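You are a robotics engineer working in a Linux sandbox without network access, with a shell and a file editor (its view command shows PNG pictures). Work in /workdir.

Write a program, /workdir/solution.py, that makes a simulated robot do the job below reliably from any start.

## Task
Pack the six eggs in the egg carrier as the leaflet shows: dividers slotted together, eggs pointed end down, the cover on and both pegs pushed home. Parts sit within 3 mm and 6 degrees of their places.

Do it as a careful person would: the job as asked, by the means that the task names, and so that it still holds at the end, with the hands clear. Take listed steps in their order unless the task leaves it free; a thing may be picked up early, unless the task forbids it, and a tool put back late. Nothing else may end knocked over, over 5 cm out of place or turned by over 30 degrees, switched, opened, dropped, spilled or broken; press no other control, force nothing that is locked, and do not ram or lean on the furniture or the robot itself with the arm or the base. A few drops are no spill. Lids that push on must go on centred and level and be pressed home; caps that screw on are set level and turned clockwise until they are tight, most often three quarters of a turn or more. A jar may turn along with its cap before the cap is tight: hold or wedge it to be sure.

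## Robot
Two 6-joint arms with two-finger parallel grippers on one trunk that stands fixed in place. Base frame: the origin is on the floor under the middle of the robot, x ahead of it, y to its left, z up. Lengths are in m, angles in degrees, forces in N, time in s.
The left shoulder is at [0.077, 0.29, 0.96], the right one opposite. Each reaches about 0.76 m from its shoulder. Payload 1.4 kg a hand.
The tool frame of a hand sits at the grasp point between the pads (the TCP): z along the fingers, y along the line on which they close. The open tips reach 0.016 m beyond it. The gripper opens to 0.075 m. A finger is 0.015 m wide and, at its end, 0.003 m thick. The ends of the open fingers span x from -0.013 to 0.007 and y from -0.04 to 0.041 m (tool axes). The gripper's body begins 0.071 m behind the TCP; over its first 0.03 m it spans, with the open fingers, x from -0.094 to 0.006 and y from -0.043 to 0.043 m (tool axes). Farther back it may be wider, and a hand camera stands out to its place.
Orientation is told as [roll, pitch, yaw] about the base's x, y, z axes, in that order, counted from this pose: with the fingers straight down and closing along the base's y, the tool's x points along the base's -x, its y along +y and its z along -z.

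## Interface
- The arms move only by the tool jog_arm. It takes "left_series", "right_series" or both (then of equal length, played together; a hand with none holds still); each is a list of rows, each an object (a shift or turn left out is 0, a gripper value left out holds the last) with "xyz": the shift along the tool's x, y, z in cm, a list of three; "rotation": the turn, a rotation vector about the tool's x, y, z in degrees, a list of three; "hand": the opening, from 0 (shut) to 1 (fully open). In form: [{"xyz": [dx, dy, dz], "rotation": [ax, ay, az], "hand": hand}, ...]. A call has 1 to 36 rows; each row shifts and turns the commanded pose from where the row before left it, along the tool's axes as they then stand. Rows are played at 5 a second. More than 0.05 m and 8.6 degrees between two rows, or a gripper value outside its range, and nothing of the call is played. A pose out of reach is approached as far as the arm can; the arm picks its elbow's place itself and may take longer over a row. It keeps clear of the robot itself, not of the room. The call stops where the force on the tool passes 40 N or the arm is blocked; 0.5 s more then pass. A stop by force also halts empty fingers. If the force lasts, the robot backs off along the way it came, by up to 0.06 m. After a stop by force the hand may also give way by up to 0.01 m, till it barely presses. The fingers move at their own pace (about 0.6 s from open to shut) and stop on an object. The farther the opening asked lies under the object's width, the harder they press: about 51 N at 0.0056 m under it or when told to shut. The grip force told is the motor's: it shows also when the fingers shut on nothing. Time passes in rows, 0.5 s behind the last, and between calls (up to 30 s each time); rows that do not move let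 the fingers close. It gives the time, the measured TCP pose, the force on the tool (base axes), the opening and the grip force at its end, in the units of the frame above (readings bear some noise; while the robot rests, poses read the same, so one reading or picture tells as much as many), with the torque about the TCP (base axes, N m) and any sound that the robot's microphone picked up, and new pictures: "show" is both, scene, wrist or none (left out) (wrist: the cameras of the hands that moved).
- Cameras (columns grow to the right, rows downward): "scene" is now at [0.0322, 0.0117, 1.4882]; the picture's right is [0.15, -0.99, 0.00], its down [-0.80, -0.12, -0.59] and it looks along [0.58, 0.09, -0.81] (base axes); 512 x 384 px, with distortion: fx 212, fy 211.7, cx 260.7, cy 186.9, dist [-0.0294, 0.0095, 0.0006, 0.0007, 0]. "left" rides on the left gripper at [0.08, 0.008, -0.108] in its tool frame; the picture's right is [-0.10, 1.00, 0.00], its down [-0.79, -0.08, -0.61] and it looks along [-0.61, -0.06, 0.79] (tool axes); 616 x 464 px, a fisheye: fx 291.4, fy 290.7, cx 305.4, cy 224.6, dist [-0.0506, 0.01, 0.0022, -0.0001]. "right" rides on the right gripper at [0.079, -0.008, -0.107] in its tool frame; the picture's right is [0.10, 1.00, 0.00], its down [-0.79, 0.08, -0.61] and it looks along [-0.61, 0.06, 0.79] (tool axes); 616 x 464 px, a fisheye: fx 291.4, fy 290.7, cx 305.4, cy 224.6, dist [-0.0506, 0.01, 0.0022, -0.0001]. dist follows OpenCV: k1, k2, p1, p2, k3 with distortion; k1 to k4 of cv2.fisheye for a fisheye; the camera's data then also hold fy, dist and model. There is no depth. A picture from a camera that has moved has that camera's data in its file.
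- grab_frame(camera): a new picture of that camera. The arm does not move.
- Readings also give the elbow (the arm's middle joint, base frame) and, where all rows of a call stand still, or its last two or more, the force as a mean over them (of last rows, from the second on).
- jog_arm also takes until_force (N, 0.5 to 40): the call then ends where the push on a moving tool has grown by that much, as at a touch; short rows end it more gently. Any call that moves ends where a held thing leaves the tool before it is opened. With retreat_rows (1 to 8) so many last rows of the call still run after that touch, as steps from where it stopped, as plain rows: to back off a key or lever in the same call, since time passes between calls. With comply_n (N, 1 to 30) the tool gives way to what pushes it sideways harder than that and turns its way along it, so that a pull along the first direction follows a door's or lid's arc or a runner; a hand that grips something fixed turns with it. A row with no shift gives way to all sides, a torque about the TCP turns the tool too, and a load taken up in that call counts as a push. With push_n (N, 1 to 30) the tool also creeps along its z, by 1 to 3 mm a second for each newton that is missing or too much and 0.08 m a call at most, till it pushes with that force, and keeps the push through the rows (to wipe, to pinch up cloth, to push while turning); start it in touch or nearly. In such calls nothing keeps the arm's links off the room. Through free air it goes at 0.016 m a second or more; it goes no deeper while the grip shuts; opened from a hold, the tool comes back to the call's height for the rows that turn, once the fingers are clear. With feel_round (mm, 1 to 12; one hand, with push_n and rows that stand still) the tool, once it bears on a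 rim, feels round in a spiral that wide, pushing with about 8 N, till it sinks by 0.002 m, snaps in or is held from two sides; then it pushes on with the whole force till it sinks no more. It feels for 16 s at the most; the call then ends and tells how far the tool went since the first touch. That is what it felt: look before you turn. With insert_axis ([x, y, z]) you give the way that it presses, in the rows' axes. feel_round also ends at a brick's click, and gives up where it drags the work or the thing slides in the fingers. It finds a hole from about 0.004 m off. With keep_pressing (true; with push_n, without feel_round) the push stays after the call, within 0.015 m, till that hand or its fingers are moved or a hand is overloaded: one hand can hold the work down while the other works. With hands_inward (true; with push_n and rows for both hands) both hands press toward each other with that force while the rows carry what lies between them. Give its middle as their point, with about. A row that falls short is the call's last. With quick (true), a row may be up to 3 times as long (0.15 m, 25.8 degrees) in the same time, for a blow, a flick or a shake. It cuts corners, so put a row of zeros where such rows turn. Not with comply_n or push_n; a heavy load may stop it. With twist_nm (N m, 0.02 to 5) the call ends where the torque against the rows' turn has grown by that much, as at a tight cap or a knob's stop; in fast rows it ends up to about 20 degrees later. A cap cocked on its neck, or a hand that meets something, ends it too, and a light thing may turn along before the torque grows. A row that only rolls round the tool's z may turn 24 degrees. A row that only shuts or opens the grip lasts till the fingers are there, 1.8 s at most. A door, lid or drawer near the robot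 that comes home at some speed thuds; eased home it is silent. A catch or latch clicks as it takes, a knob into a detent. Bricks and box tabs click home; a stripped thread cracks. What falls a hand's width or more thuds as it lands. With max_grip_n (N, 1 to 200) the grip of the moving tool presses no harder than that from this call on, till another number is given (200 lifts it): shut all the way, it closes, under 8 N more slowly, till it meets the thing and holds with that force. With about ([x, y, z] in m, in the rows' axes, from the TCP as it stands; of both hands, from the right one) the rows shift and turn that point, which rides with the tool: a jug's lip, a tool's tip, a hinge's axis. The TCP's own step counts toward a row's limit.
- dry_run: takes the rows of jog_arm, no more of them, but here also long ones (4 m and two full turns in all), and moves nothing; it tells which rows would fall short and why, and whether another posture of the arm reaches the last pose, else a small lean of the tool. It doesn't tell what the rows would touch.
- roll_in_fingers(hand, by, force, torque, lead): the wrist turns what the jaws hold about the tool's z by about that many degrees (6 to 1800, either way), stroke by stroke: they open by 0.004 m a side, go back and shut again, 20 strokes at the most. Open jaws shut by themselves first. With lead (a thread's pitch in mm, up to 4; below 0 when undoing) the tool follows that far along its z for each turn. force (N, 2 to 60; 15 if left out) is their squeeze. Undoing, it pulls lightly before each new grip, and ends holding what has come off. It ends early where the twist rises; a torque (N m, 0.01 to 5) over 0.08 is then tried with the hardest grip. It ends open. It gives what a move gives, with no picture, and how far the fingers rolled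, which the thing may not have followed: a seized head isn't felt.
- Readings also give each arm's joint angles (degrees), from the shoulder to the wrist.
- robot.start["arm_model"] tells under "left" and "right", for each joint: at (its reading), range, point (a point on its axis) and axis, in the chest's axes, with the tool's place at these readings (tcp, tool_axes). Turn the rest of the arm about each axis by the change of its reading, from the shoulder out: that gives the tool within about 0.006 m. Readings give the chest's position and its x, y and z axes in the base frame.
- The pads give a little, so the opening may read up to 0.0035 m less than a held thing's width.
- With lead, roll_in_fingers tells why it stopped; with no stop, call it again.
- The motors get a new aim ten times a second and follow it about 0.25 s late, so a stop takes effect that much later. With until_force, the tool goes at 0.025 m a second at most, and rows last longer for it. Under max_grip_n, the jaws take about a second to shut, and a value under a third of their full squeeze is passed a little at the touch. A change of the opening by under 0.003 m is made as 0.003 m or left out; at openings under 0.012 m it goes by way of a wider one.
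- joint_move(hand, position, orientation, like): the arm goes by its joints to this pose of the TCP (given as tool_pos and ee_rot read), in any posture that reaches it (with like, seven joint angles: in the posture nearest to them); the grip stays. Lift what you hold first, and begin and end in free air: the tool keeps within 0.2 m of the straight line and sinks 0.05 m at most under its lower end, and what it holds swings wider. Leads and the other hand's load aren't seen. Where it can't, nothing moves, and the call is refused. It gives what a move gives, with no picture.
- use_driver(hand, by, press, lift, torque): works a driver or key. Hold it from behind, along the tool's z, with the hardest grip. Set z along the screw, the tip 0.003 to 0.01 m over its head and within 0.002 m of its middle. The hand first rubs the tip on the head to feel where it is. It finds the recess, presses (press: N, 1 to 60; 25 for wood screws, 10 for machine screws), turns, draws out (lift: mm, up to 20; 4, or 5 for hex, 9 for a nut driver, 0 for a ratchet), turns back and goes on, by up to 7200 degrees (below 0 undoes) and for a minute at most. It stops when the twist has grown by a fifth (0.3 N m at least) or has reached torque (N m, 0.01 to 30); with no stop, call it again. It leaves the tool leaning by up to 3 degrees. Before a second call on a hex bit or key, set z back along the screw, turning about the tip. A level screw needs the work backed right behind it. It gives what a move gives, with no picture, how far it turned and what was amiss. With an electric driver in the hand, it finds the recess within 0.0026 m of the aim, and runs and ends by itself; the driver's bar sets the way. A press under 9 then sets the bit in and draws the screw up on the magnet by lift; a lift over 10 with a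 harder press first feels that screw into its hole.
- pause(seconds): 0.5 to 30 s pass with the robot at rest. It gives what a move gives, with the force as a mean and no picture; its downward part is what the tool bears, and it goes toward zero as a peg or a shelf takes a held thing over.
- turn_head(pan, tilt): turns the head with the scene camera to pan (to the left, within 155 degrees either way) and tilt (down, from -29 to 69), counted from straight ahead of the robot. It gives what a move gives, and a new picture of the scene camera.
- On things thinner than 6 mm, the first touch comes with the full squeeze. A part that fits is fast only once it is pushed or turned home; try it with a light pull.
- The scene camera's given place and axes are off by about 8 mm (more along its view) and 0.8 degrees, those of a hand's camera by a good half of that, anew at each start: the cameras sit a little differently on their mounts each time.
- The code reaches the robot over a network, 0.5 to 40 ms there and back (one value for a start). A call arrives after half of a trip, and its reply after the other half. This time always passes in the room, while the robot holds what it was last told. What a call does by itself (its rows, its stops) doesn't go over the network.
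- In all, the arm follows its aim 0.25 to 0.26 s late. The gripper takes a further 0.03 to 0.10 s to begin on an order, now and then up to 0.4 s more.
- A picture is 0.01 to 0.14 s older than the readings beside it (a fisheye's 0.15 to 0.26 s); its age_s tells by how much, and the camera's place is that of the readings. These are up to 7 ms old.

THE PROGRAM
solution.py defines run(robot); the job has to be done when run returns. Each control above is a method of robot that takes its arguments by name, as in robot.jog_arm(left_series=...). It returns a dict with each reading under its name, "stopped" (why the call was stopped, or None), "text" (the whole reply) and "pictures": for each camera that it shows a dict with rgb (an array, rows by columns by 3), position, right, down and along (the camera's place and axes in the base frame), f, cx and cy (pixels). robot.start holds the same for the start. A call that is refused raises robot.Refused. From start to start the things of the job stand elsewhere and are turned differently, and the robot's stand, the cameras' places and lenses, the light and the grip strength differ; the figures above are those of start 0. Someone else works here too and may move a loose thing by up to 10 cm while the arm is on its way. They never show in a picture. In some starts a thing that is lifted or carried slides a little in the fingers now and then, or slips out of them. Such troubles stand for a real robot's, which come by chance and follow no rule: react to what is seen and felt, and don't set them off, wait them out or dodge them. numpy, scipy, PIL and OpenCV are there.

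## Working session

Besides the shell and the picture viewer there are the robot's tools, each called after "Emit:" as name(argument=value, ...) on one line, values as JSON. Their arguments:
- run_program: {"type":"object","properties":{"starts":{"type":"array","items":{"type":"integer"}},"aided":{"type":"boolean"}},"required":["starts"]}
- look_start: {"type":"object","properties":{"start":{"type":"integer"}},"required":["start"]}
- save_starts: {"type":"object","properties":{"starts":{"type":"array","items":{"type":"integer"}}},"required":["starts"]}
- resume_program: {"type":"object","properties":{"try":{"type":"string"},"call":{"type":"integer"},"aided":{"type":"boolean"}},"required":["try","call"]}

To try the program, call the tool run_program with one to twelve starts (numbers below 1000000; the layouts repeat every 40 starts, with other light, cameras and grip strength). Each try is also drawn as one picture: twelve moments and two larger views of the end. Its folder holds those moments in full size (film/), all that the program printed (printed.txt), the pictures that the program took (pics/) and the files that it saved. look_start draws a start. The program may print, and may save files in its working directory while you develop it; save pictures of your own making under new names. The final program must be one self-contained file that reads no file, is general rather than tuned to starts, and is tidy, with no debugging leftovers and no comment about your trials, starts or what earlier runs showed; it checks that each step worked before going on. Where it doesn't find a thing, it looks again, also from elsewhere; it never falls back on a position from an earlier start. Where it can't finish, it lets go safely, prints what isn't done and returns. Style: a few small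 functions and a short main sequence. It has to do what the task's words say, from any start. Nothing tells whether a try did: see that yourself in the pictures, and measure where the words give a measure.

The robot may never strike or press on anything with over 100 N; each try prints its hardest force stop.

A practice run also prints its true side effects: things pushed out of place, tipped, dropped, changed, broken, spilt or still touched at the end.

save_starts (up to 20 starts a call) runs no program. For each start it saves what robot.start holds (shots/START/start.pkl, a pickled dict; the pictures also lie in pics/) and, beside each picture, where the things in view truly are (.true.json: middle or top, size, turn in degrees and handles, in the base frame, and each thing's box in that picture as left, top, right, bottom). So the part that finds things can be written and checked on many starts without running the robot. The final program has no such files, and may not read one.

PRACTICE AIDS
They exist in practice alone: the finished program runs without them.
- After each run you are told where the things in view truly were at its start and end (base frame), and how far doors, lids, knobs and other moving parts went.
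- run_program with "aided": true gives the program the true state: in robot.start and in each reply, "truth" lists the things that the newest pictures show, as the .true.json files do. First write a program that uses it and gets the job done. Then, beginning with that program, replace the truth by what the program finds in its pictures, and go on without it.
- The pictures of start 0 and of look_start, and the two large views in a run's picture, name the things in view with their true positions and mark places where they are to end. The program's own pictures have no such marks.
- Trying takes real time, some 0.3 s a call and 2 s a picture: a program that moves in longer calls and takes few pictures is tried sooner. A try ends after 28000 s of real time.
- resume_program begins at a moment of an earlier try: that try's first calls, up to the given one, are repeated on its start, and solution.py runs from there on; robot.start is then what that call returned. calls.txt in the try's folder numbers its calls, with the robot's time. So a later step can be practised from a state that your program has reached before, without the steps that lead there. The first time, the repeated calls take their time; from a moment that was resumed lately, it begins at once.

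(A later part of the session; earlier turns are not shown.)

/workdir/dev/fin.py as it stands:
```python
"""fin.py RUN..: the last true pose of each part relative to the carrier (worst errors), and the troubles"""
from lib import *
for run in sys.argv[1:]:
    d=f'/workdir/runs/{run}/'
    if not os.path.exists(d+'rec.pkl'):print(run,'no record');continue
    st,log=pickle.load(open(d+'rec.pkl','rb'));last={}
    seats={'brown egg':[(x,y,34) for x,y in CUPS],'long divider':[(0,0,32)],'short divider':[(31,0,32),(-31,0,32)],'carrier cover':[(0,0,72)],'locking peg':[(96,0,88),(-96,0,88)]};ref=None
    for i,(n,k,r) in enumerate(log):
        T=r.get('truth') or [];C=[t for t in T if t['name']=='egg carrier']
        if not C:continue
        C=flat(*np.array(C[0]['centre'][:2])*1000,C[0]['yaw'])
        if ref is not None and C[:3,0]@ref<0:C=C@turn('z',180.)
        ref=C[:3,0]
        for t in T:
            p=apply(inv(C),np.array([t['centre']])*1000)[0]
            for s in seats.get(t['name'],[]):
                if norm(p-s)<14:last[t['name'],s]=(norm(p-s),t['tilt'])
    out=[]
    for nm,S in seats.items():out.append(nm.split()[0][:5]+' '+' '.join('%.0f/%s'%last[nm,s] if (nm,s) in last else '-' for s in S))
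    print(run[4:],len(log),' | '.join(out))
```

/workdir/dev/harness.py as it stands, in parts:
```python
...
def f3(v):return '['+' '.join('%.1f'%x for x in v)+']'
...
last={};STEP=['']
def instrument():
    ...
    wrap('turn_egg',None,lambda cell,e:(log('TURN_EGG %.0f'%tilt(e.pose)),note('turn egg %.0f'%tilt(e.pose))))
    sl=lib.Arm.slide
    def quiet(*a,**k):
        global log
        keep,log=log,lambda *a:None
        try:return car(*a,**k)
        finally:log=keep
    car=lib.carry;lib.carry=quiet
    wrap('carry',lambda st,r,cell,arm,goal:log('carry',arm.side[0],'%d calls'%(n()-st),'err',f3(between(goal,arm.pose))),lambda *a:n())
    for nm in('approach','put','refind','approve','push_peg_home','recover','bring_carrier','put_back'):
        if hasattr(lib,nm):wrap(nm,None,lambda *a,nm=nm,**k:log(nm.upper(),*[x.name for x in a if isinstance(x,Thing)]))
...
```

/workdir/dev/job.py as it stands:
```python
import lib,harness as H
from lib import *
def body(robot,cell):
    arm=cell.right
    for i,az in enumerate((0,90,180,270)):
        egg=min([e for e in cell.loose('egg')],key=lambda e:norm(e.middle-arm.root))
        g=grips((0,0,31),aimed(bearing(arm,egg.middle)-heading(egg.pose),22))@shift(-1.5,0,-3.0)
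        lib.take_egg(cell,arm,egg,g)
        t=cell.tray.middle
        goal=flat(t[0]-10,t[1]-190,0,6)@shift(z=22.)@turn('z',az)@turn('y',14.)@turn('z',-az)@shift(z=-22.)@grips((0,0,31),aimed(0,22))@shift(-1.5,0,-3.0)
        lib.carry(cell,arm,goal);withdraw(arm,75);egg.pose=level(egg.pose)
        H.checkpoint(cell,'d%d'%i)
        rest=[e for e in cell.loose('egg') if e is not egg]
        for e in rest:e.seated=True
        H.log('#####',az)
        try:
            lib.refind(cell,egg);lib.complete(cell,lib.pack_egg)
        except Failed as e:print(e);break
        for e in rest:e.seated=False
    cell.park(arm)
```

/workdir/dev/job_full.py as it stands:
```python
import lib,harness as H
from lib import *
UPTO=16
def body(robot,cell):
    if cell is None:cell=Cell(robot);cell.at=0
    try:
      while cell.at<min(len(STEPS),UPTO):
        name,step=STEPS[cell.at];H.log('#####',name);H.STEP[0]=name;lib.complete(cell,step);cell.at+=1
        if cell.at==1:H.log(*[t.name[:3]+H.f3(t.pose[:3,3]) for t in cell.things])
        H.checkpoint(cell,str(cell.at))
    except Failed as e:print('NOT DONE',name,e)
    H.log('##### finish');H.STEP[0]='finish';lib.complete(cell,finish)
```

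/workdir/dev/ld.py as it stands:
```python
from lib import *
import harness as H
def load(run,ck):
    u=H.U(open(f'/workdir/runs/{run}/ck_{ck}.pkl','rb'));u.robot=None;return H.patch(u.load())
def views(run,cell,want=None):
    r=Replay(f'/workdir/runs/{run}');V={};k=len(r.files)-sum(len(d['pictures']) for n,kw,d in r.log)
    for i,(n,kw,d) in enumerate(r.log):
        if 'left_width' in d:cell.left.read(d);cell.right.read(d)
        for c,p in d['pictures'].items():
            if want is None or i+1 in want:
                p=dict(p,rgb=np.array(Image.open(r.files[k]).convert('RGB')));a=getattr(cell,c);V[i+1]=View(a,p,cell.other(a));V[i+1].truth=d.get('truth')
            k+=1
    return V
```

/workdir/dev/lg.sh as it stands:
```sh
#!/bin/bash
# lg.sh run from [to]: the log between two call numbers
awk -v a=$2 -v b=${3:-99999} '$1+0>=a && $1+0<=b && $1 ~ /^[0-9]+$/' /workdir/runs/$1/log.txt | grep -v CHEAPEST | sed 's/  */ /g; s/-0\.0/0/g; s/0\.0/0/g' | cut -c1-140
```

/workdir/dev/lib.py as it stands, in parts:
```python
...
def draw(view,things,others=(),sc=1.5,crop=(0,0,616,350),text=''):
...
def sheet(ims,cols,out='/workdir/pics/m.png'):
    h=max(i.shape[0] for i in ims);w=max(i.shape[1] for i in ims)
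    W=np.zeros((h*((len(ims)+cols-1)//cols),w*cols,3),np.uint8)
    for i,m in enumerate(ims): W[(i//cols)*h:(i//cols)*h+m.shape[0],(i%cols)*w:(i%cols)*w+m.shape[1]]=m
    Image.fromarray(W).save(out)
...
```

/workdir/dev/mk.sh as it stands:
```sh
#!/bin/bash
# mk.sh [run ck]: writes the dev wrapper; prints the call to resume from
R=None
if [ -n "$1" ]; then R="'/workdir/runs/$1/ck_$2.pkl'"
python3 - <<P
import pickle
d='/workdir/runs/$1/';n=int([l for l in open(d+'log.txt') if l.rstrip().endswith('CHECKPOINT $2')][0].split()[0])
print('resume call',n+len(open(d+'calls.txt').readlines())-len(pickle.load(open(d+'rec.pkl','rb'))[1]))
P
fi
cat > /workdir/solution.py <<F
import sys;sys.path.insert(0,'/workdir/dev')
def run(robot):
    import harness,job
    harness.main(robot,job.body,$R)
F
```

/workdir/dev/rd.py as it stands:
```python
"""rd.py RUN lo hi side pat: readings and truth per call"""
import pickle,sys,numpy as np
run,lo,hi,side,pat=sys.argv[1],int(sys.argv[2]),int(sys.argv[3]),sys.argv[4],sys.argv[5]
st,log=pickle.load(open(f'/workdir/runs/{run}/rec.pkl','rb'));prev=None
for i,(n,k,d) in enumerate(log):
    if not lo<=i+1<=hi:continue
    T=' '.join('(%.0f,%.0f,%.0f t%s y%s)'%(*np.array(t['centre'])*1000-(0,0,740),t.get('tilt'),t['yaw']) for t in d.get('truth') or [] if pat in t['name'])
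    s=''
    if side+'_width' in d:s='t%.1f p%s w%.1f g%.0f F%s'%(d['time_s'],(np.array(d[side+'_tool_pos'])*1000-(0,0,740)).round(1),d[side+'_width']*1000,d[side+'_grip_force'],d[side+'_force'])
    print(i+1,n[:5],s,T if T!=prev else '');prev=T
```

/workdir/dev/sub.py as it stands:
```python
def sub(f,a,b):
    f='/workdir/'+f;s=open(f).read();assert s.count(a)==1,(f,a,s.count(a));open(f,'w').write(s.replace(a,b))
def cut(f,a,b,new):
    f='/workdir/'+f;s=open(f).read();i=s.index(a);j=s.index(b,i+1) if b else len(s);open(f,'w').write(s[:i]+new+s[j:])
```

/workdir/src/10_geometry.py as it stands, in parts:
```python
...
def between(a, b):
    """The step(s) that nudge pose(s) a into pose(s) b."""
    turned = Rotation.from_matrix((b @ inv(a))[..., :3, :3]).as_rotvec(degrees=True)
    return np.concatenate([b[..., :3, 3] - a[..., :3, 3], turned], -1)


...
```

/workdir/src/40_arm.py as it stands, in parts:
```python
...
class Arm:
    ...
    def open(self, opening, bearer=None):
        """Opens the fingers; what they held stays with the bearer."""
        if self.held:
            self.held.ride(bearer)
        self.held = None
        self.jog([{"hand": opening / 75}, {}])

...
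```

View /workdir/pics/m.png

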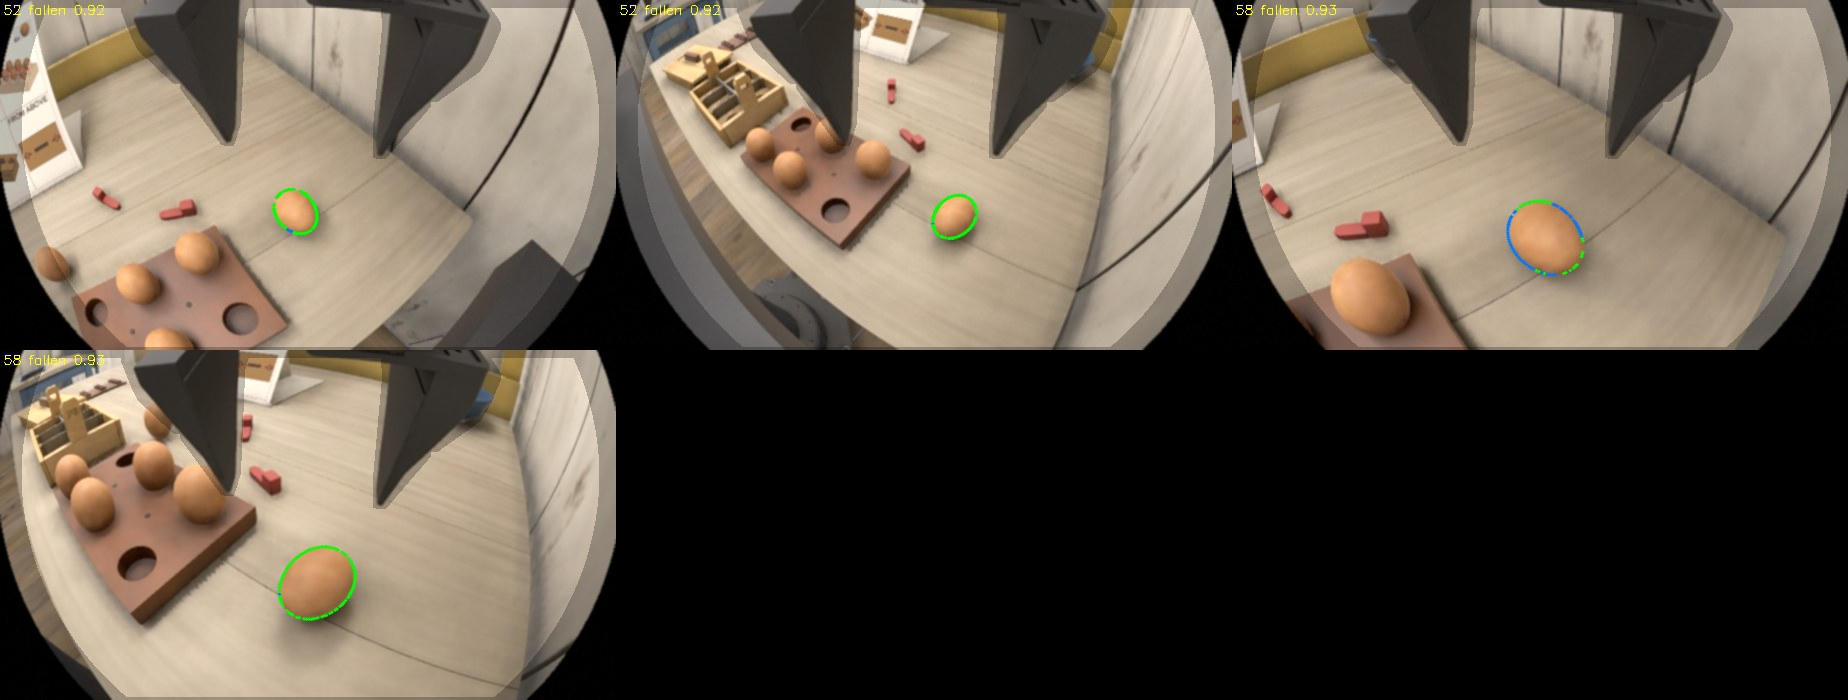

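```bash
cd /workdir; python3 - <<'EOF'
import sys;sys.path.insert(0,'/workdir/dev')
from sub import *
sub('dev/harness.py',"keep,log=log,lambda *a:None","E=[];last['E']=E;keep,log=log,lambda *a:E.append([float(x) for x in a[6][1:-1].split()]) if a[0]=='slide' else None")
sub('dev/harness.py',"'err',f3(between(goal,arm.pose))),lambda *a:n())","'err',f3(between(goal,arm.pose)),*(('lo',f3(np.min(last['E'],0)[:3]),'hi',f3(np.max(last['E'],0)[:3])) if last['E'] else ())),lambda *a:n())")
EOF
cp dev/job.py dev/job_fall.py; cp dev/job_full.py dev/job.py; dev/mk.sh; python3 - <<'EOF'
import pickle
for run in('043_start18','036_start18'):
    st,log=pickle.load(open(f'/workdir/runs/{run}/rec.pkl','rb'));prev=None
    for i,(n,k,r) in enumerate(log):
        P=sorted(tuple(t['centre']) for t in (r.get('truth') or []) if 'peg' in t['name'])
        if len(P)==2 and P!=prev and i<900:print(run,i,P);prev=P
EOF
```

```text
043_start18 0 [(0.452, -0.225, 0.75), (0.526, -0.134, 0.75)]
043_start18 893 [(0.464, -0.169, 0.75), (0.526, -0.134, 0.75)]
043_start18 894 [(0.472, -0.127, 0.75), (0.526, -0.134, 0.75)]
036_start18 0 [(0.452, -0.225, 0.75), (0.526, -0.134, 0.75)]
```

Emit:
run_program(starts=[16,6,17,20,21], aided=true)

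```text
start 16: the program ran to its end; ended at 1558 s after 1707 calls; force stops 0; side effects: none; picture: runs/044_start16/film.png
truly, at the start (base frame, m): egg carrier middle [0.485, 0.181, 0.791], turned 35.0 degrees; long divider middle [0.46, 0.49, 0.76], turned -90.0 degrees; short divider middle [0.51, 0.49, 0.76], turned -90.0 degrees; short divider middle [0.56, 0.49, 0.76], turned -90.0 degrees; brown egg middle [0.297, -0.025, 0.774], turned -90.0 degrees; brown egg middle [0.372, -0.025, 0.774], turned -90.0 degrees; brown egg middle [0.297, -0.1, 0.774], turned -90.0 degrees; brown egg middle [0.372, -0.1, 0.774], turned -90.0 degrees; brown egg middle [0.297, -0.175, 0.774], turned -90.0 degrees; brown egg middle [0.372, -0.175, 0.774], turned -90.0 degrees; carrier cover middle [0.328, 0.497, 0.768], turned 100.0 degrees; locking peg middle [0.472, -0.008, 0.75], turned -97.0 degrees; locking peg middle [0.546, -0.077, 0.75], turned -72.0 degrees
truly, at the end (base frame, m): egg carrier middle [0.336, 0.14, 0.791], turned 90.0 degrees; carrier cover middle [0.335, 0.139, 0.812], turned -90.0 degrees; locking peg middle [0.337, 0.044, 0.828], turned -90.0 degrees; locking peg middle [0.336, 0.236, 0.828], turned 90.0 degrees
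cpu 114

start 6: the program ran to its end; ended at 1572 s after 1785 calls; force stops 0; side effects: none; picture: runs/044_start6/film.png
truly, at the start (base frame, m): egg carrier middle [0.554, 0.059, 0.791], turned -145.0 degrees; long divider middle [0.56, 0.39, 0.76], turned -90.0 degrees; short divider middle [0.61, 0.39, 0.76], turned -90.0 degrees; short divider middle [0.66, 0.39, 0.76], turned -90.0 degrees; brown egg middle [0.397, -0.125, 0.774], turned -90.0 degrees; brown egg middle [0.472, -0.125, 0.774], turned -90.0 degrees; brown egg middle [0.397, -0.2, 0.774], turned -90.0 degrees; brown egg middle [0.472, -0.2, 0.774], turned -90.0 degrees; brown egg middle [0.397, -0.275, 0.774], turned -90.0 degrees; brown egg middle [0.472, -0.275, 0.774], turned -90.0 degrees; carrier cover middle [0.437, 0.427, 0.768], turned -100.0 degrees; locking peg middle [0.563, -0.133, 0.75], turned -105.0 degrees; locking peg middle [0.564, -0.266, 0.75], turned 135.0 degrees
truly, at the end (base frame, m): egg carrier middle [0.403, 0.036, 0.791], turned -91.0 degrees; carrier cover middle [0.403, 0.035, 0.812], turned 89.0 degrees; locking peg middle [0.404, 0.132, 0.828], turned 89.0 degrees; locking peg middle [0.402, -0.062, 0.828], turned -90.0 degrees
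1082 egg 6 of 6 / inspect : the egg is not where it was
cpu 106

start 17: the program ran to its end; ended at 1541 s after 1697 calls; force stops 0; side effects: none; picture: runs/044_start17/film.png
truly, at the start (base frame, m): egg carrier middle [0.455, -0.003, 0.791], turned -118.0 degrees; long divider middle [0.46, 0.29, 0.76], turned -90.0 degrees; short divider middle [0.51, 0.29, 0.76], turned -90.0 degrees; short divider middle [0.56, 0.29, 0.76], turned -90.0 degrees; brown egg middle [0.297, -0.225, 0.774], turned -90.0 degrees; brown egg middle [0.372, -0.225, 0.774], turned -90.0 degrees; brown egg middle [0.297, -0.3, 0.774], turned -90.0 degrees; brown egg middle [0.372, -0.3, 0.774], turned -90.0 degrees; brown egg middle [0.297, -0.375, 0.774], turned -90.0 degrees; brown egg middle [0.372, -0.375, 0.774], turned -90.0 degrees; carrier cover middle [0.322, 0.315, 0.768], turned 98.0 degrees; locking peg middle [0.522, -0.245, 0.75], turned -117.0 degrees; locking peg middle [0.53, -0.327, 0.75], turned -161.0 degrees
truly, at the end (base frame, m): egg carrier middle [0.332, -0.003, 0.791], turned -91.0 degrees; carrier cover middle [0.332, -0.004, 0.812], turned 90.0 degrees; locking peg middle [0.332, -0.101, 0.828], turned -91.0 degrees; locking peg middle [0.333, 0.093, 0.828], turned 90.0 degrees
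cpu 127

start 20: the program ran to its end; ended at 896 s after 1003 calls; force stops 0; side effects: none; picture: runs/044_start20/film.png
truly, at the start (base frame, m): egg carrier middle [0.57, 0.043, 0.791], turned -164.0 degrees; long divider middle [0.56, 0.34, 0.76], turned -90.0 degrees; short divider middle [0.61, 0.34, 0.76], turned -90.0 degrees; short divider middle [0.66, 0.34, 0.76], turned -90.0 degrees; brown egg middle [0.397, -0.175, 0.774], turned -90.0 degrees; brown egg middle [0.472, -0.175, 0.774], turned -90.0 degrees; brown egg middle [0.397, -0.25, 0.774], turned -90.0 degrees; brown egg middle [0.472, -0.25, 0.774], turned -90.0 degrees; brown egg middle [0.397, -0.325, 0.774], turned -90.0 degrees; brown egg middle [0.472, -0.325, 0.774], turned -90.0 degrees; carrier cover middle [0.408, 0.288, 0.768], turned -90.0 degrees; locking peg middle [0.702, -0.106, 0.75], turned 158.0 degrees; locking peg middle [0.554, -0.212, 0.75], turned -70.0 degrees
truly, at the end (base frame, m): egg carrier middle [0.399, -0.005, 0.791], turned -90.0 degrees; long divider middle [0.399, -0.005, 0.772], turned 90.0 degrees; short divider middle [0.54, 0.34, 0.749], turned -89.0 degrees; short divider middle [0.66, 0.34, 0.76], turned -90.0 degrees; brown egg middle [0.397, -0.175, 0.774], turned -90.0 degrees; brown egg middle [0.472, -0.175, 0.774], turned -90.0 degrees; brown egg middle [0.397, -0.25, 0.774], turned -90.0 degrees; brown egg middle [0.472, -0.25, 0.774], turned -90.0 degrees; brown egg middle [0.397, -0.325, 0.774], turned -90.0 degrees; brown egg middle [0.472, -0.325, 0.774], turned -90.0 degrees; carrier cover middle [0.408, 0.288, 0.768], turned -90.0 degrees; locking peg middle [0.702, -0.106, 0.75], turned 158.0 degrees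; locking peg middle [0.554, -0.212, 0.75], turned -70.0 degrees
581 divider 2 of 3 / put : the divider does not go into its place
801 divider 2 of 3 / put : the divider does not go into its place
NOT DONE divider 2 of 3 the divider or its place is out of reach
cpu 76

start 21: the program ran to its end; ended at 1357 s after 1551 calls; force stops 0; side effects: none; picture: runs/044_start21/film.png
truly, at the start (base frame, m): egg carrier middle [0.572, 0.038, 0.791], turned -174.0 degrees; long divider middle [0.56, 0.34, 0.76], turned -90.0 degrees; short divider middle [0.61, 0.34, 0.76], turned -90.0 degrees; short divider middle [0.66, 0.34, 0.76], turned -90.0 degrees; brown egg middle [0.397, -0.175, 0.774], turned -90.0 degrees; brown egg middle [0.653, -0.141, 0.768], turned -11.0 degrees; brown egg middle [0.397, -0.25, 0.774], turned -90.0 degrees; brown egg middle [0.472, -0.25, 0.774], turned -90.0 degrees; brown egg middle [0.405, -0.391, 0.768], turned -156.0 degrees; brown egg middle [0.472, -0.325, 0.774], turned -90.0 degrees; carrier cover middle [0.451, 0.295, 0.768], turned -90.0 degrees; locking peg middle [0.539, -0.123, 0.75], turned 90.0 degrees; locking peg middle [0.551, -0.293, 0.75], turned -147.0 degrees
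truly, at the end (base frame, m): egg carrier middle [0.383, 0.008, 0.791], turned -90.0 degrees; carrier cover middle [0.382, 0.007, 0.812], turned -91.0 degrees; locking peg middle [0.384, 0.104, 0.828], turned 89.0 degrees; locking peg middle [0.382, -0.09, 0.828], turned -91.0 degrees
cpu 93
```

```bash
cd /workdir; python3 dev/fin.py 044_start16 044_start6 044_start17 044_start21; grep -h "carry" runs/044_start{16,6,17,21}/log.txt | grep lo | sed 's/  */ /g' | cut -c1-130 | awk '{print $3,$4,$(NF-7),$(NF-6),$(NF-5),$(NF-4),$(NF-3),$(NF-2),$(NF-1),$NF}'; grep -n "####" runs/044_start20/log.txt; dev/lg.sh 044_start20 300 470
```

```text
start16 1707 brown 0/1 0/1 0/0 0/0 1/0 1/0 | long 0/0 | short 1/0 1/0 | carri 1/0 | locki 0/0 1/0
start6 1785 brown 0/1 0/2 0/2 0/0 0/1 0/1 | long 0/0 | short 0/0 1/0 | carri 1/0 | locki 2/0 1/0
start17 1697 brown 0/0 1/1 0/2 1/0 1/0 1/1 | long 0/0 | short 1/0 1/0 | carri 1/0 | locki 3/0 1/0
start21 1551 brown 1/0 1/0 1/0 0/1 1/1 0/0 | long 1/0 | short 1/0 1/0 | carri 1/0 | locki 2/0 1/0
l 36 lo [-2.9 -2.3 -4.2] hi [2.1 2.1 5.5]
l 31 lo [-1.7 -2.2 -5.6] hi [3.7 3.2 6.8]
l 29 lo [-2.9 -2.4 -6.5] hi [2.7 3.1 4.3]
l 22 lo [-1.9 -3.5 -2.2] hi [2.9 2.0 2.7]
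l 31 lo [-1.9 -1.9 -4.2] hi [1.9 3.5 6.6]
r 24 lo [-1.9 -0.9 -1.2] hi [3.0 1.2 2.6]
l 50 lo [-2.4 -1.2 -7.1] hi [3.3 1.6 4.6]
r 34 lo [-2.1 -2.3 -7.6] hi [2.2 2.5 2.3]
r 20 lo [-1.4 -1.0 -2.1] hi [3.3 1.6 4.3]
r 23 lo [-2.7 -1.6 -7.6] hi [2.9 1.9 3.5]
r 33 lo [-1.7 -1.9 -5.1] hi [3.9 1.2 2.3]
r 25 lo [-2.2 -1.9 -5.4] hi [2.2 1.7 3.4]
r 33 lo [-2.1 -2.6 -7.7] hi [1.9 2.2 5.1]
r 31 lo [-2.2 -2.3 -4.2] hi [1.8 1.7 3.7]
r 35 lo [-2.3 -1.3 -3.0] hi [1.5 2.2 1.2]
r 24 lo [-1.7 -1.3 -5.0] hi [2.2 1.2 4.7]
r 36 lo [-2.4 -1.5 -1.6] hi [2.9 1.7 2.6]
r 32 lo [-2.4 -1.3 -3.1] hi [3.0 0.7 3.3]
r 27 lo [-2.0 -2.1 -6.7] hi [3.5 1.7 5.8]
r 32 lo [-2.5 -2.0 -3.3] hi [2.0 2.0 4.1]
r 32 lo [-2.8 -2.6 -7.6] hi [3.6 1.3 7.3]
r 33 lo [-2.5 -2.0 -6.8] hi [2.4 2.6 6.1]
r 37 lo [-2.0 -1.7 -4.7] hi [2.2 1.3 1.9]
r 36 lo [-2.2 -2.3 -3.5] hi [3.3 3.2 4.0]
1:   0  ##### finding the parts
19:  39  ##### bringing the carrier near
46: 109  ##### divider 1 of 3
84: 223  ##### divider 2 of 3
345:1002  ##### finish
 306 slide l 11 calls way [1.6 -0.6 -22.0] err [-0.6 0.4 -0.9 -0.1 0.3 0] lead [2.3 0.6 4.1]
 308 see l rack 0.89 moved [0.3 -0.3 0.1 -0.1 0 0]
 315 slide l 7 calls way [0.9 -0.7 1.0] err [0.3 -1.4 3.0 0 0 0.1] lead [1.2 0.2 -0.5]
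 317 see l rack 0.88 moved [0 -1.2 -0.1 -0.1 0 -0.1]
 324 slide l 7 calls way [0.1 -0.8 -2.6] err [-0.7 -0.3 -2.0 -0.2 0.2 0] lead [1.1 -0.4 0.8]
 326 see l rack 0.88 moved [0.1 0.1 0.1 0 0 0]
 331 slide l 4 calls way [1.2 -0.2 -2.5] err [0.5 0.5 -1.4 0.1 0 0] lead [0 -1.1 0]
 333 shut l 2.1
 335 shut l 1.8
 335 PUT
 336 carry l 1 calls err [0.5 -0.4 2.9 -0.2 0 0.5]
 337 travel r [325.5 -92.4 916.0] q [ 31. -12. 142. 3. 21. 21.]
 340 see l carrier 0.97 moved [-1.2 0.3 -0.4 0.2 -0.1 -0.2]
 340 see r divider 0.87 moved [3.1 0 -1.1 -0.1 -11.6 0.3]
 340 => divider [30.2 -7.1 73.4] ypr [91.3 17.3 1.9] grip [9.1 -0.1 30.3] F [-0.6 0.3 0.4]
 351 slide l 11 calls way [1.3 -0.3 -19.2] err [0 0.3 0.4 0.1 0.1 0] lead [-0.4 -0.3 0]
 354 see l carrier 0.97 moved [-1.0 1.9 0.4 0 0.3 0.2]
 354 => divider [29.5 -3.0 55.8] ypr [89.8 6.2 -0.1] grip [9.2 -0.2 30.4] F [0.2 -0.3 0.3]
 363 slide l 9 calls way [-0.5 1.5 -10.3] err [0.6 -0.3 0.6 -0.1 -0.1 0] lead [-0.4 1.0 -1.9]
 366 see l carrier 0.96 moved [0.1 0.1 -0.2 0 -0.1 -0.1]
 366 => divider [30.4 -3.0 46.4] ypr [90.1 5.9 0.2] grip [9.3 -0.3 30.3] F [0.1 -0.3 0.3]
 372 slide l 6 calls way [-3.7 0.6 -0.9] err [-0.4 -0.1 0.1 -0.2 -0.1 0] lead [0.3 1.0 2.8]
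 375 see l carrier 0.96 moved [-0.7 -0.1 0.4 0 0 -0.2]
 375 => divider [30.9 0.3 45.1] ypr [90.1 6.2 0.3] grip [9.3 -0.3 30.4] F [0.3 -0.3 -1.1]
 385 slide l 10 calls way [2.8 -0.2 -9.7] err [4.9 -2.1 4.2 -1.6 -2.7 -0.1] lead [-8.0 8.0 -8.0]
 388 see l carrier 0.93 moved [2.7 -0.9 -1.3 -0.1 -0.2 0.2]
 388 => divider [29.0 -3.3 41.9] ypr [89.6 2.5 1.5] grip [9.3 -0.3 30.4] F [0.5 0.1 5.6]
 391 slide l 2 calls way [-8.3 4.5 2.2] err [-0.9 -0.4 -4.1 0.3 0.5 0] lead [-0.5 0.6 2.6]
 393 slide l 2 calls way [4.1 0.3 4.0] err [0.2 0.3 0.2 0.1 -0.2 0.1] lead [0.7 0.6 2.3]
 396 slide l 3 calls way [-0.2 -0.2 10.3] err [-0.4 0.9 -0.5 0.3 0.1 -0.1] lead [1.1 -0.1 4.2]
 399 see l carrier 0.96 moved [-1.6 0.7 1.4 0.1 0.3 0]
 399 see r divider 0.82 moved [0 0 0 0 -0.2 0]
 399 => divider [30.6 -2.8 53.7] ypr [89.6 6.4 0] grip [9.3 -0.5 30.3] F [-0.3 0.1 -1.0]
 403 slide l 4 calls way [-0.7 -0.3 2.2] err [0.2 -0.3 0 0 -0.1 0.1] lead [0 -0.2 0.3]
 406 see l carrier 0.96 moved [-0.3 0 -0.2 -0.1 0 0]
 406 => divider [29.8 -2.1 56.1] ypr [90.3 6.1 -0.1] grip [9.3 -0.6 30.3] F [0.9 0 1.0]
 410 slide l 4 calls way [-0.3 0.3 -10.7] err [-0.4 -0.2 0.3 0 0 -0.2] lead [0.5 0.3 -1.3]
 413 see l carrier 0.96 moved [0.4 0.3 -0.1 0 0 0.1]
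 413 => divider [30.6 -1.0 45.5] ypr [89.8 5.9 0.1] grip [9.5 -0.6 30.3] F [-0.1 0 0.6]
 416 slide l 3 calls way [-2.3 -0.3 0] err [-0.2 0 0.3 0 0 0.3] lead [-0.3 0 4.3]
 419 see l carrier 0.95 moved [-1.1 -0.8 0.2 0.1 0 -0.2]
 419 => divider [30.9 0.8 45.3] ypr [90.4 6.0 0.2] grip [9.5 -0.6 30.3] F [1.5 -1.0 1.0]
 428 slide l 9 calls way [2.5 -1.0 -9.8] err [6.1 -1.6 3.8 -1.6 -3.9 0] lead [-8.0 8.0 -8.0]
 431 see l carrier 0.92 moved [2.7 -0.9 -1.0 -0.3 -0.2 0.5]
 431 => divider [28.6 -4.7 40.9] ypr [89.6 3.7 1.2] grip [9.4 -0.5 30.3] F [-0.3 0.5 5.4]
 434 slide l 2 calls way [-8.1 1.5 4.0] err [-0.8 0.6 -3.3 0.2 0.4 0.1] lead [0.1 -0.7 3.4]
 436 slide l 2 calls way [4.0 -0.7 3.3] err [-0.7 -0.1 2.0 0 0.2 0.2] lead [0.4 -0.2 -0.2]
 438 slide l 2 calls way [0.8 0.2 8.5] err [-1.5 -0.1 -4.3 0.1 0.2 0] lead [0.5 -0.4 3.9]
 441 see l carrier 0.94 moved [-2.3 0.2 1.4 0.3 0.2 -0.3]
 441 see r divider 0.82 moved [0.2 0 0 0 -0.3 0]
 441 => divider [30.2 -2.6 50.1] ypr [90.4 6.5 0.3] grip [9.2 -0.7 30.3] F [0.6 -0.8 -0.6]
 445 slide l 4 calls way [0.8 1.4 5.8] err [-0.1 0.2 -0.5 -0.2 -0.3 0.1] lead [1.1 0.5 2.7]
 448 see l carrier 0.95 moved [0.5 0.6 -0.2 -0.1 0 0.1]
 448 => divider [31.4 -1.8 55.3] ypr [89.9 6.3 -0.1] grip [9.3 -0.6 30.3] F [1.5 -2.3 0.5]
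 457 slide l 9 calls way [1.3 0.4 -9.9] err [0.2 0.1 0.2 -0.1 0.1 0.1] lead [-0.7 1.8 0.6]
 460 see l carrier 0.91 moved [-0.2 0.3 0.1 0 0 0.1]
 460 => divider [31.9 -3.8 46.0] ypr [90.1 5.9 0.2] grip [9.4 -0.6 30.3] F [-1.0 -0.3 -1.0]
 468 slide l 8 calls way [-4.0 -0.2 -0.5] err [1.2 -0.1 0.7 -0.1 -0.7 -0.1] lead [-8.0 3.2 0.5]
```

```bash
cd /workdir; cat dev/rel.py; python3 dev/rel.py 044_start20 "short" 340 354 366 375 388 399 413 419 431 460 471; dev/lg.sh 044_start20 470 1003 | grep -vE "slide|see l carrier" | cut -c1-110 | head -90
```

```text
"""rel.py RUN pat calls..: true pose of a thing relative to the carrier"""
from lib import *
run,pat=sys.argv[1:3];st,log=pickle.load(open(f'/workdir/runs/{run}/rec.pkl','rb'))
for c in map(int,sys.argv[3:]):
    T=log[c-1][2].get('truth') or [];C=[t for t in T if t['name']=='egg carrier']
    if not C:print(c,'-');continue
    C=flat(*np.array(C[0]['centre'][:2])*1000,C[0]['yaw'])
    print(c,C[:2,3],*['%s y%.0f t%s'%(apply(inv(C),np.array([t['centre']])*1000)[0].round(1),(t['yaw']-heading(C)+90)%180-90,t['tilt']) for t in T if pat in t['name']])
340 [401.  -3.] [-30.1   3.5  84. ] y-89 t17 [-347.5  253.    20. ] y1 t0
354 [401.  -3.] [-29.    1.5  67. ] y89 t6 [-347.5  253.    20. ] y1 t0
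366 [401.  -3.] [-30.    1.5  57. ] y89 t6 [-347.5  253.    20. ] y1 t0
375 [401.  -3.] [-31.   -1.5  56. ] y89 t6 [-347.5  253.    20. ] y1 t0
388 [401.  -3.] [-29.1   3.5  53. ] y89 t3 [-347.5  253.    20. ] y1 t0
399 [401.  -3.] [-30.    2.5  65. ] y89 t7 [-347.5  253.    20. ] y1 t0
413 [401.  -3.] [-31.    0.5  56. ] y89 t6 [-347.5  253.    20. ] y1 t0
419 [401.  -3.] [-31.   -1.5  56. ] y-90 t6 [-347.5  253.    20. ] y1 t0
431 [401.  -4.] [-29.1   4.5  52. ] y89 t4 [-348.5  253.    20. ] y1 t0
460 [401.  -4.] [-32.1   3.4  57. ] y-90 t6 [-348.5  253.    20. ] y1 t0
471 [401.  -4.] [-33.    2.4  57. ] y-90 t7 [-348.5  253.    20. ] y1 t0
 471 => divider [32.4 -4.0 46.1] ypr [90.2 6.8 0.2] grip [9.3 -0.6 30.3] F [1.1 0.1 0]
 484 => divider [28.7 -5.3 41.2] ypr [89.5 3.8 1.7] grip [9.2 -0.5 30.4] F [-2.7 0.6 5.3]
 493 see r divider 0.74 moved [0.2 0 -0.1 0 0.1 0.1]
 493 => divider [30.9 -3.4 53.7] ypr [90.5 5.8 0.2] grip [9.1 -0.7 30.3] F [-1.0 1.0 -0.8]
 501 => divider [30.6 -2.1 56.2] ypr [89.9 6.2 -0.3] grip [9.1 -0.6 30.3] F [-0.4 0.7 -0.3]
 513 => divider [29.1 -0.4 46.8] ypr [89.5 6.1 -0.1] grip [9.2 -0.5 30.4] F [-1.7 1.7 -0.2]
 523 => divider [28.5 1.5 50.2] ypr [90.1 6.1 0.4] grip [9.3 -0.5 30.4] F [3.0 -2.3 2.7]
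 531 see r divider 0.78 moved [0.3 0.1 0.2 0 0.3 0.3]
 531 => divider [27.5 -2.9 55.2] ypr [90.4 5.9 -0.3] grip [8.8 -0.1 30.5] F [-1.8 0.4 -0.3]
 538 => divider [32.5 -3.3 55.4] ypr [89.3 6.1 0] grip [8.9 -0.2 30.5] F [-1.3 0.3 -0.3]
 550 => divider [33.5 -4.1 47.5] ypr [90.1 6.0 0.1] grip [9.0 -0.3 30.6] F [-0.7 0.3 -0.5]
 561 => divider [32.7 -4.2 45.3] ypr [90.2 6.6 0.4] grip [9.1 -0.5 30.5] F [3.6 -1.8 0]
 574 => divider [28.6 -6.5 41.2] ypr [89.5 3.4 1.4] grip [9.2 -0.6 30.5] F [0.2 -0.1 6.1]
 581 FAILED in put : the divider does not go into its place
 581 RECOVER
 582 shut l 1.8
 589 PUT
 591 carry l 2 calls err [5.7 0.3 3.2 -0.6 -1.1 0.4]
 592 travel r [299.8 -66.6 915.0] q [ 45. -15. 145. -2. -1. 1.]
 595 see r divider 0.72 moved [0 0 0.1 0 -0.4 0]
 595 => divider [29.5 -11.8 72.3] ypr [90 7.5 0.9] grip [9.1 -0.5 30.4] F [-0.1 0.6 -0.6]
 605 => divider [31.3 -3.1 55.7] ypr [90.1 6.3 0.1] grip [9.1 -0.5 30.4] F [1.4 -1.5 0]
 617 => divider [30.4 -1.0 42.5] ypr [89.7 5.9 0] grip [9.2 -0.6 30.4] F [1.5 -0.9 -0.5]
 626 => divider [31.0 1.0 45.4] ypr [90.2 5.9 0.1] grip [9.3 -0.5 30.4] F [2.7 -2.2 -0.3]
 638 => divider [28.8 -4.5 41.3] ypr [90.4 3.2 1.8] grip [9.2 -0.5 30.5] F [-2.4 1.0 5.3]
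 648 see r divider 0.62 moved [0.1 0 0.2 0 -0.2 0]
 648 => divider [30.2 -4.2 55.0] ypr [90 6.6 0.3] grip [9.0 -0.5 30.2] F [-1.3 0.9 0]
 658 => divider [30.7 -3.1 56.2] ypr [90.2 6.2 -0.1] grip [9.1 -0.5 30.3] F [-2.0 1.7 -0.4]
 670 => divider [33.1 0.6 50.6] ypr [90 5.5 0] grip [9.2 -0.4 30.4] F [0.6 -0.5 3.8]
 676 see r divider 0.76 moved [0.4 0.1 -0.2 0.1 -0.2 0.2]
 676 => divider [30 -4.6 57.3] ypr [90.7 6.4 0.1] grip [8.6 -0.3 30.3] F [-2.4 0.8 0]
 685 => divider [31.7 -3.1 55.9] ypr [90 6.0 -0.1] grip [8.7 -0.4 30.3] F [-0.3 0.2 -0.7]
 697 => divider [30.9 -2.8 47.2] ypr [90.2 6.1 0.1] grip [8.7 -0.5 30.4] F [-0.6 0.3 -0.1]
 705 => divider [31.0 0.5 46.0] ypr [90.2 5.8 0.2] grip [8.8 -0.5 30.4] F [2.4 -1.6 -0.3]
 717 => divider [28.8 -4.3 41.3] ypr [89.5 3.5 1.8] grip [8.8 -0.4 30.5] F [-0.3 0 6.5]
 726 see r divider 0.71 moved [-0.6 0 0.5 0 0.7 0]
 726 => divider [32.3 -4.4 53.6] ypr [90.1 5.6 0.4] grip [9.3 -0.5 30.1] F [-0.1 -0.6 -0.2]
 737 => divider [30.8 0 52.6] ypr [90 5.9 -0.4] grip [9.2 -0.6 30.1] F [1.0 -0.1 0.3]
 743 => divider [29.6 -0.9 45.3] ypr [89.9 6.3 -0.2] grip [9.4 -0.6 30.3] F [-2.1 0.7 -0.7]
 750 => divider [30.2 1.2 44.5] ypr [90 6.1 -0.2] grip [9.4 -0.6 30.4] F [0.6 -0.7 -0.3]
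 763 => divider [22.1 -7.3 45.1] ypr [90 3.9 3.6] grip [9.3 -0.6 30.5] F [0.1 0.1 7.3]
 775 see r divider 0.78 moved [-0.4 0 0 0.1 -0.2 -0.1]
 775 => divider [30.8 -0.9 53.8] ypr [89.7 6.4 -0.2] grip [9.9 -0.8 30.4] F [-0.8 1.8 -1.3]
 786 => divider [32.6 -0.3 55.6] ypr [89.7 5.9 -0.2] grip [9.8 -0.7 30.3] F [-1.1 0.7 -0.9]
 798 => divider [34.6 0.8 49.4] ypr [89.7 4.3 -0.4] grip [9.8 -0.6 30.3] F [-0.6 -0.1 2.9]
 801 FAILED in put : the divider does not go into its place
 801 RECOVER
 802 shut l 1.8
 809 PUT_BACK
 811 carry l 2 calls err [-10.2 -2.3 -0.6 0.3 -0.6 0.1]
 838 APPROACH divider
 840 travel l [559.2 336.3 832.6] q [ 2. 61. 46. 75. -9. -93.]
 842 see l rack 0.83 moved [-0.2 -1.5 -0.3 0.2 0.1 -0.1]
 850 see l rack 0.85 moved [0.2 0.2 0 0.1 -0.1 0]
 857 see l rack 0.81 moved [0 0 0 0 0 0.1]
 862 shut l 0
 871 RECOVER
 878 REFIND divider
 879 travel l [498.9 353.1 955.1] q [ 7. 34. 68. 64. -6. -22.]
 882 travel l [505.5 311.0 955.1] q [ 1. 34. 66. 65. 7. 22.]
 884 APPROACH divider
 885 travel l [558.2 334.6 832.2] q [ 2. 58. 51. 71. -9. -92.]
 887 see l rack 0.74 moved [-0.3 1.5 0.5 0.1 0.4 0.1]
 895 see l rack 0.71 moved [0.2 -1.5 -0.1 0 0.1 -0.2]
 908 see l rack 0.69 moved [0 0.3 0 -0.1 -0.2 0.1]
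 912 see l rack 0.70 moved [0 0.3 -0.2 0 -0.1 0.1]
 918 shut l 0
 927 RECOVER
 934 REFIND divider
 935 travel l [498.9 353.7 955.5] q [ 7. 34. 67. 65. -6. -22.]
 938 travel l [505.6 311.6 955.5] q [ 1. 34. 65. 65. 8. 22.]
 940 APPROACH divider
 941 travel l [560.3 347.9 832.7] q [ 6. 63. 41. 76. 11. 83.]
 943 see l rack 0.80 moved [-0.8 2.7 -0.7 -0.1 0.2 0]
 952 see l rack 0.80 moved [-0.4 0.1 0.1 0 0.2 0.1]
 965 see l rack 0.82 moved [0.3 -0.5 0.3 0 -0.1 0]
 974 see l rack 0.82 moved [0.1 -0.5 0 0 0 -0.1]
 980 shut l 0
 989 RECOVER
 996 REFIND divider
 997 travel l [498.2 355.2 955.5] q [ 7. 34. 67. 64. -6. -22.]
1000 travel l [505.1 313.1 955.5] q [ 1. 34. 66. 65. 8. 22.]
1002 RECOVER
1002 ##### finish
1003 travel l [260 420 990] q [ 28. -7. 109. 71. -4. -28.]
```

```bash
cd /workdir; python3 dev/rel.py 044_start20 "short" $(seq 363 386) | cut -c1-60; python3 dev/rd.py 044_start20 372 386 left short | cut -c1-200; dev/lg.sh 044_start20 223 335 | cut -c1-120 | head -40
```

```text
363 [401.  -3.] [-30.    1.5  57. ] y89 t6 [-347.5  253.    
364 [401.  -3.] [-30.    1.5  57. ] y89 t6 [-347.5  253.    
365 [401.  -3.] [-30.    1.5  57. ] y89 t6 [-347.5  253.    
366 [401.  -3.] [-30.    1.5  57. ] y89 t6 [-347.5  253.    
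367 [401.  -3.] [-32.   -1.6  49. ] y-90 t6 [-347.5  253.   
368 [401.  -3.] [-32.   -1.6  51. ] y-90 t6 [-347.5  253.   
369 [401.  -3.] [-32.   -1.6  57. ] y-90 t6 [-347.5  253.   
370 [401.  -3.] [-32.   -1.6  57. ] y-90 t6 [-347.5  253.   
371 [401.  -3.] [-32.   -1.6  57. ] y-90 t6 [-347.5  253.   
372 [401.  -3.] [-31.   -1.5  56. ] y89 t6 [-347.5  253.    
373 [401.  -3.] [-31.   -1.5  56. ] y89 t6 [-347.5  253.    
374 [401.  -3.] [-31.   -1.5  56. ] y89 t6 [-347.5  253.    
375 [401.  -3.] [-31.   -1.5  56. ] y89 t6 [-347.5  253.    
376 [401.  -3.] [-31.   -0.5  57. ] y89 t6 [-347.5  253.    
377 [401.  -3.] [-31.   -0.5  54. ] y89 t4 [-347.5  253.    
378 [401.  -3.] [-29.1   3.5  52. ] y89 t3 [-347.5  253.    
379 [401.  -3.] [-29.1   3.5  53. ] y89 t3 [-347.5  253.    
380 [401.  -3.] [-29.1   3.5  53. ] y89 t3 [-347.5  253.    
381 [401.  -3.] [-29.1   3.5  53. ] y89 t3 [-347.5  253.    
382 [401.  -3.] [-29.1   3.5  53. ] y89 t3 [-347.5  253.    
383 [401.  -3.] [-29.1   3.5  53. ] y89 t3 [-347.5  253.    
384 [401.  -3.] [-29.1   3.5  53. ] y89 t3 [-347.5  253.    
385 [401.  -3.] [-29.1   3.5  53. ] y89 t3 [-347.5  253.    
386 [401.  -3.] [-29.1   3.5  53. ] y89 t3 [-347.5  253.    
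372 jog_a t389.8 p[412.4  29.7  75.7] w1.8 g36 F[-2.1, 0.7, -0.2] (400,28,56 t6 y178.0) (660,340,20 t0 y-90.0)
373 pause t390.8 p[412.5  29.6  75.8] w1.8 g36 F[0.3, -0.3, -1.1] 
374 grab_  
375 grab_  
376 jog_a t392.1 p[413.5  28.1  77.3] w1.8 g36 F[8.1, -5.5, -0.4] (401,28,57 t6 y178.0) (660,340,20 t0 y-90.0)
377 jog_a t392.9 p[414.6  29.6  73.3] w1.8 g36 F[-0.1, -1.0, 0.8] (401,28,54 t4 y178.0) (660,340,20 t0 y-90.0)
378 jog_a t393.6 p[419.4  25.8  70.9] w1.8 g36 F[6.4, -4.1, 2.4] (405,26,52 t3 y178.0) (660,340,20 t0 y-90.0)
379 jog_a t394.3 p[420.2  26.8  71. ] w1.8 g36 F[1.0, -1.4, 5.0] (405,26,53 t3 y178.0) (660,340,20 t0 y-90.0)
380 jog_a t395.2 p[419.4  25.8  70.8] w1.8 g36 F[-6.2, 4.9, 5.1] 
381 jog_a t396.0 p[420.9  27.2  71. ] w1.8 g36 F[4.9, -4.4, 5.5] 
382 jog_a t396.7 p[420.5  26.9  70.6] w1.8 g36 F[-0.5, -0.7, 6.3] 
383 jog_a t397.4 p[420.5  26.9  70.6] w1.8 g36 F[-0.3, -1.1, 6.2] 
384 jog_a t398.2 p[420.5  26.9  70.6] w1.8 g37 F[0.2, -0.5, 6.0] 
385 jog_a t398.9 p[420.5  26.9  70.6] w1.8 g36 F[-0.2, 0.1, 6.0] 
386 pause t399.9 p[420.5  26.9  70.6] w1.8 g36 F[0.5, 0.1, 5.6] 
 223 see l carrier 0.89 moved [-0.2 -0.2 0.8 0 0.2 0.1]
 223 see r divider 0.80 moved [-0.3 1.8 -0.3 0 -0.1 -0.3]
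 223 => divider [1.4 -0.1 21.1] ypr [-0.1 0.1 -0.1] F [-0.4 -0.3 -0.5]
 223 CHECKPOINT 3
 223 ##### divider 2 of 3
 223 APPROACH divider
 224 travel r [260 -320 990] q [ -5. -17. 116. 69. 1. 7.]
 226 travel l [599.7 354.8 832.0] q [10. 64. 42. 65. -1. 79.]
 228 see l rack 0.86 moved [-0.2 1.3 0.3 0.1 0.2 0.3]
 235 slide l 7 calls way [2.7 2.1 -28.5] err [0.7 0.3 -0.5 0.1 0.1 0.1] lead [0.9 1.9 -2.6]
 237 see l rack 0.92 moved [-0.1 0.1 0 -0.2 0 -0.1]
 248 slide l 11 calls way [1.3 -0.1 -21.4] err [0.9 -0.1 2.4 0.3 0 0] lead [2.0 -2.1 3.3]
 250 see l rack 0.91 moved [0.4 -2.7 0.2 -0.1 0 -0.3]
 255 slide l 5 calls way [-0.5 -2.4 -2.3] err [0.1 -0.3 0 -0.1 0.1 0] lead [0.3 -1.8 -2.3]
 257 see l rack 0.90 moved [-0.2 0.7 -0.2 -0.1 0 0.1]
 260 slide l 2 calls way [0.2 1.2 -3.0] err [0 -0.2 0.8 0 0.1 -0.1] lead [0.7 -1.4 -1.3]
 262 shut l 6.6
 271 slide l 7 calls way [0 0 45.0] err [-1.1 0.7 -2.4 -0.1 0.3 0.1] lead [3.4 -0.2 7.9]
 271 RECOVER
 278 slide l 6 calls way [-3.5 0 39.7] err [0.9 -0.2 0.3 0 -0.2 0.1] lead [1.3 1.3 2.3]
 278 REFIND divider
 279 travel l [523.4 361.8 944.6] q [ 9. 32. 73. 53. -9. -23.]
 282 travel l [531.2 301.7 944.6] q [-2. 33. 72. 53. 11. 23.]
 284 APPROACH divider
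 285 travel l [599.8 354.4 832.3] q [10. 63. 43. 64. -1. 79.]
 287 see l rack 0.81 moved [0 1.6 0.1 0.2 0 0.2]
 293 slide l 6 calls way [3.3 2.9 -29.0] err [0.4 0.8 0.9 0.2 -0.1 0.1] lead [0.2 0.3 -2.5]
 295 see l rack 0.90 moved [-0.3 0.1 -0.1 0 -0.1 -0.1]
 306 slide l 11 calls way [1.6 -0.6 -22.0] err [-0.6 0.4 -0.9 -0.1 0.3 0] lead [2.3 0.6 4.1]
 308 see l rack 0.89 moved [0.3 -0.3 0.1 -0.1 0 0]
 315 slide l 7 calls way [0.9 -0.7 1.0] err [0.3 -1.4 3.0 0 0 0.1] lead [1.2 0.2 -0.5]
 317 see l rack 0.88 moved [0 -1.2 -0.1 -0.1 0 -0.1]
 324 slide l 7 calls way [0.1 -0.8 -2.6] err [-0.7 -0.3 -2.0 -0.2 0.2 0] lead [1.1 -0.4 0.8]
 326 see l rack 0.88 moved [0.1 0.1 0.1 0 0 0]
 331 slide l 4 calls way [1.2 -0.2 -2.5] err [0.5 0.5 -1.4 0.1 0 0] lead [0 -1.1 0]
 333 shut l 2.1
 335 shut l 1.8
 335 PUT
```

```bash
cd /workdir; ls runs/044_start20/pics | sed -n '1,200p' | tr '\n' ' ' | cut -c1-600; python3 - <<'EOF'
import sys;sys.path.insert(0,'/workdir/dev')
from ld import *
cell=load('044_start20','3');V=views('044_start20',cell,{374,375,387,388})
sheet([draw(v,[],sc=2.2,crop=(150,60,480,330),text=str(k)) for k,v in V.items()],2)
EOF
```

```text
000_left.json 000_left.png 000_right.json 000_right.png 000_scene.json 000_scene.png 004_left.json 004_left.png 008_left.json 008_left.png 011_left.json 011_left.png 015_left.json 015_left.png 020_right.json 020_right.png 023_right.json 023_right.png 027_right.json 027_right.png 030_right.json 030_right.png 034_right.json 034_right.png 037_right.json 037_right.png 043_left.json 043_left.png 046_left.json 046_left.png 051_right.json 051_right.png 063_right.json 063_right.png 076_right.json 076_right.png 086_right.json 086_right.png 1003_left.json 1003_left.png 1016_left.json 1016_left.png 1025_
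```

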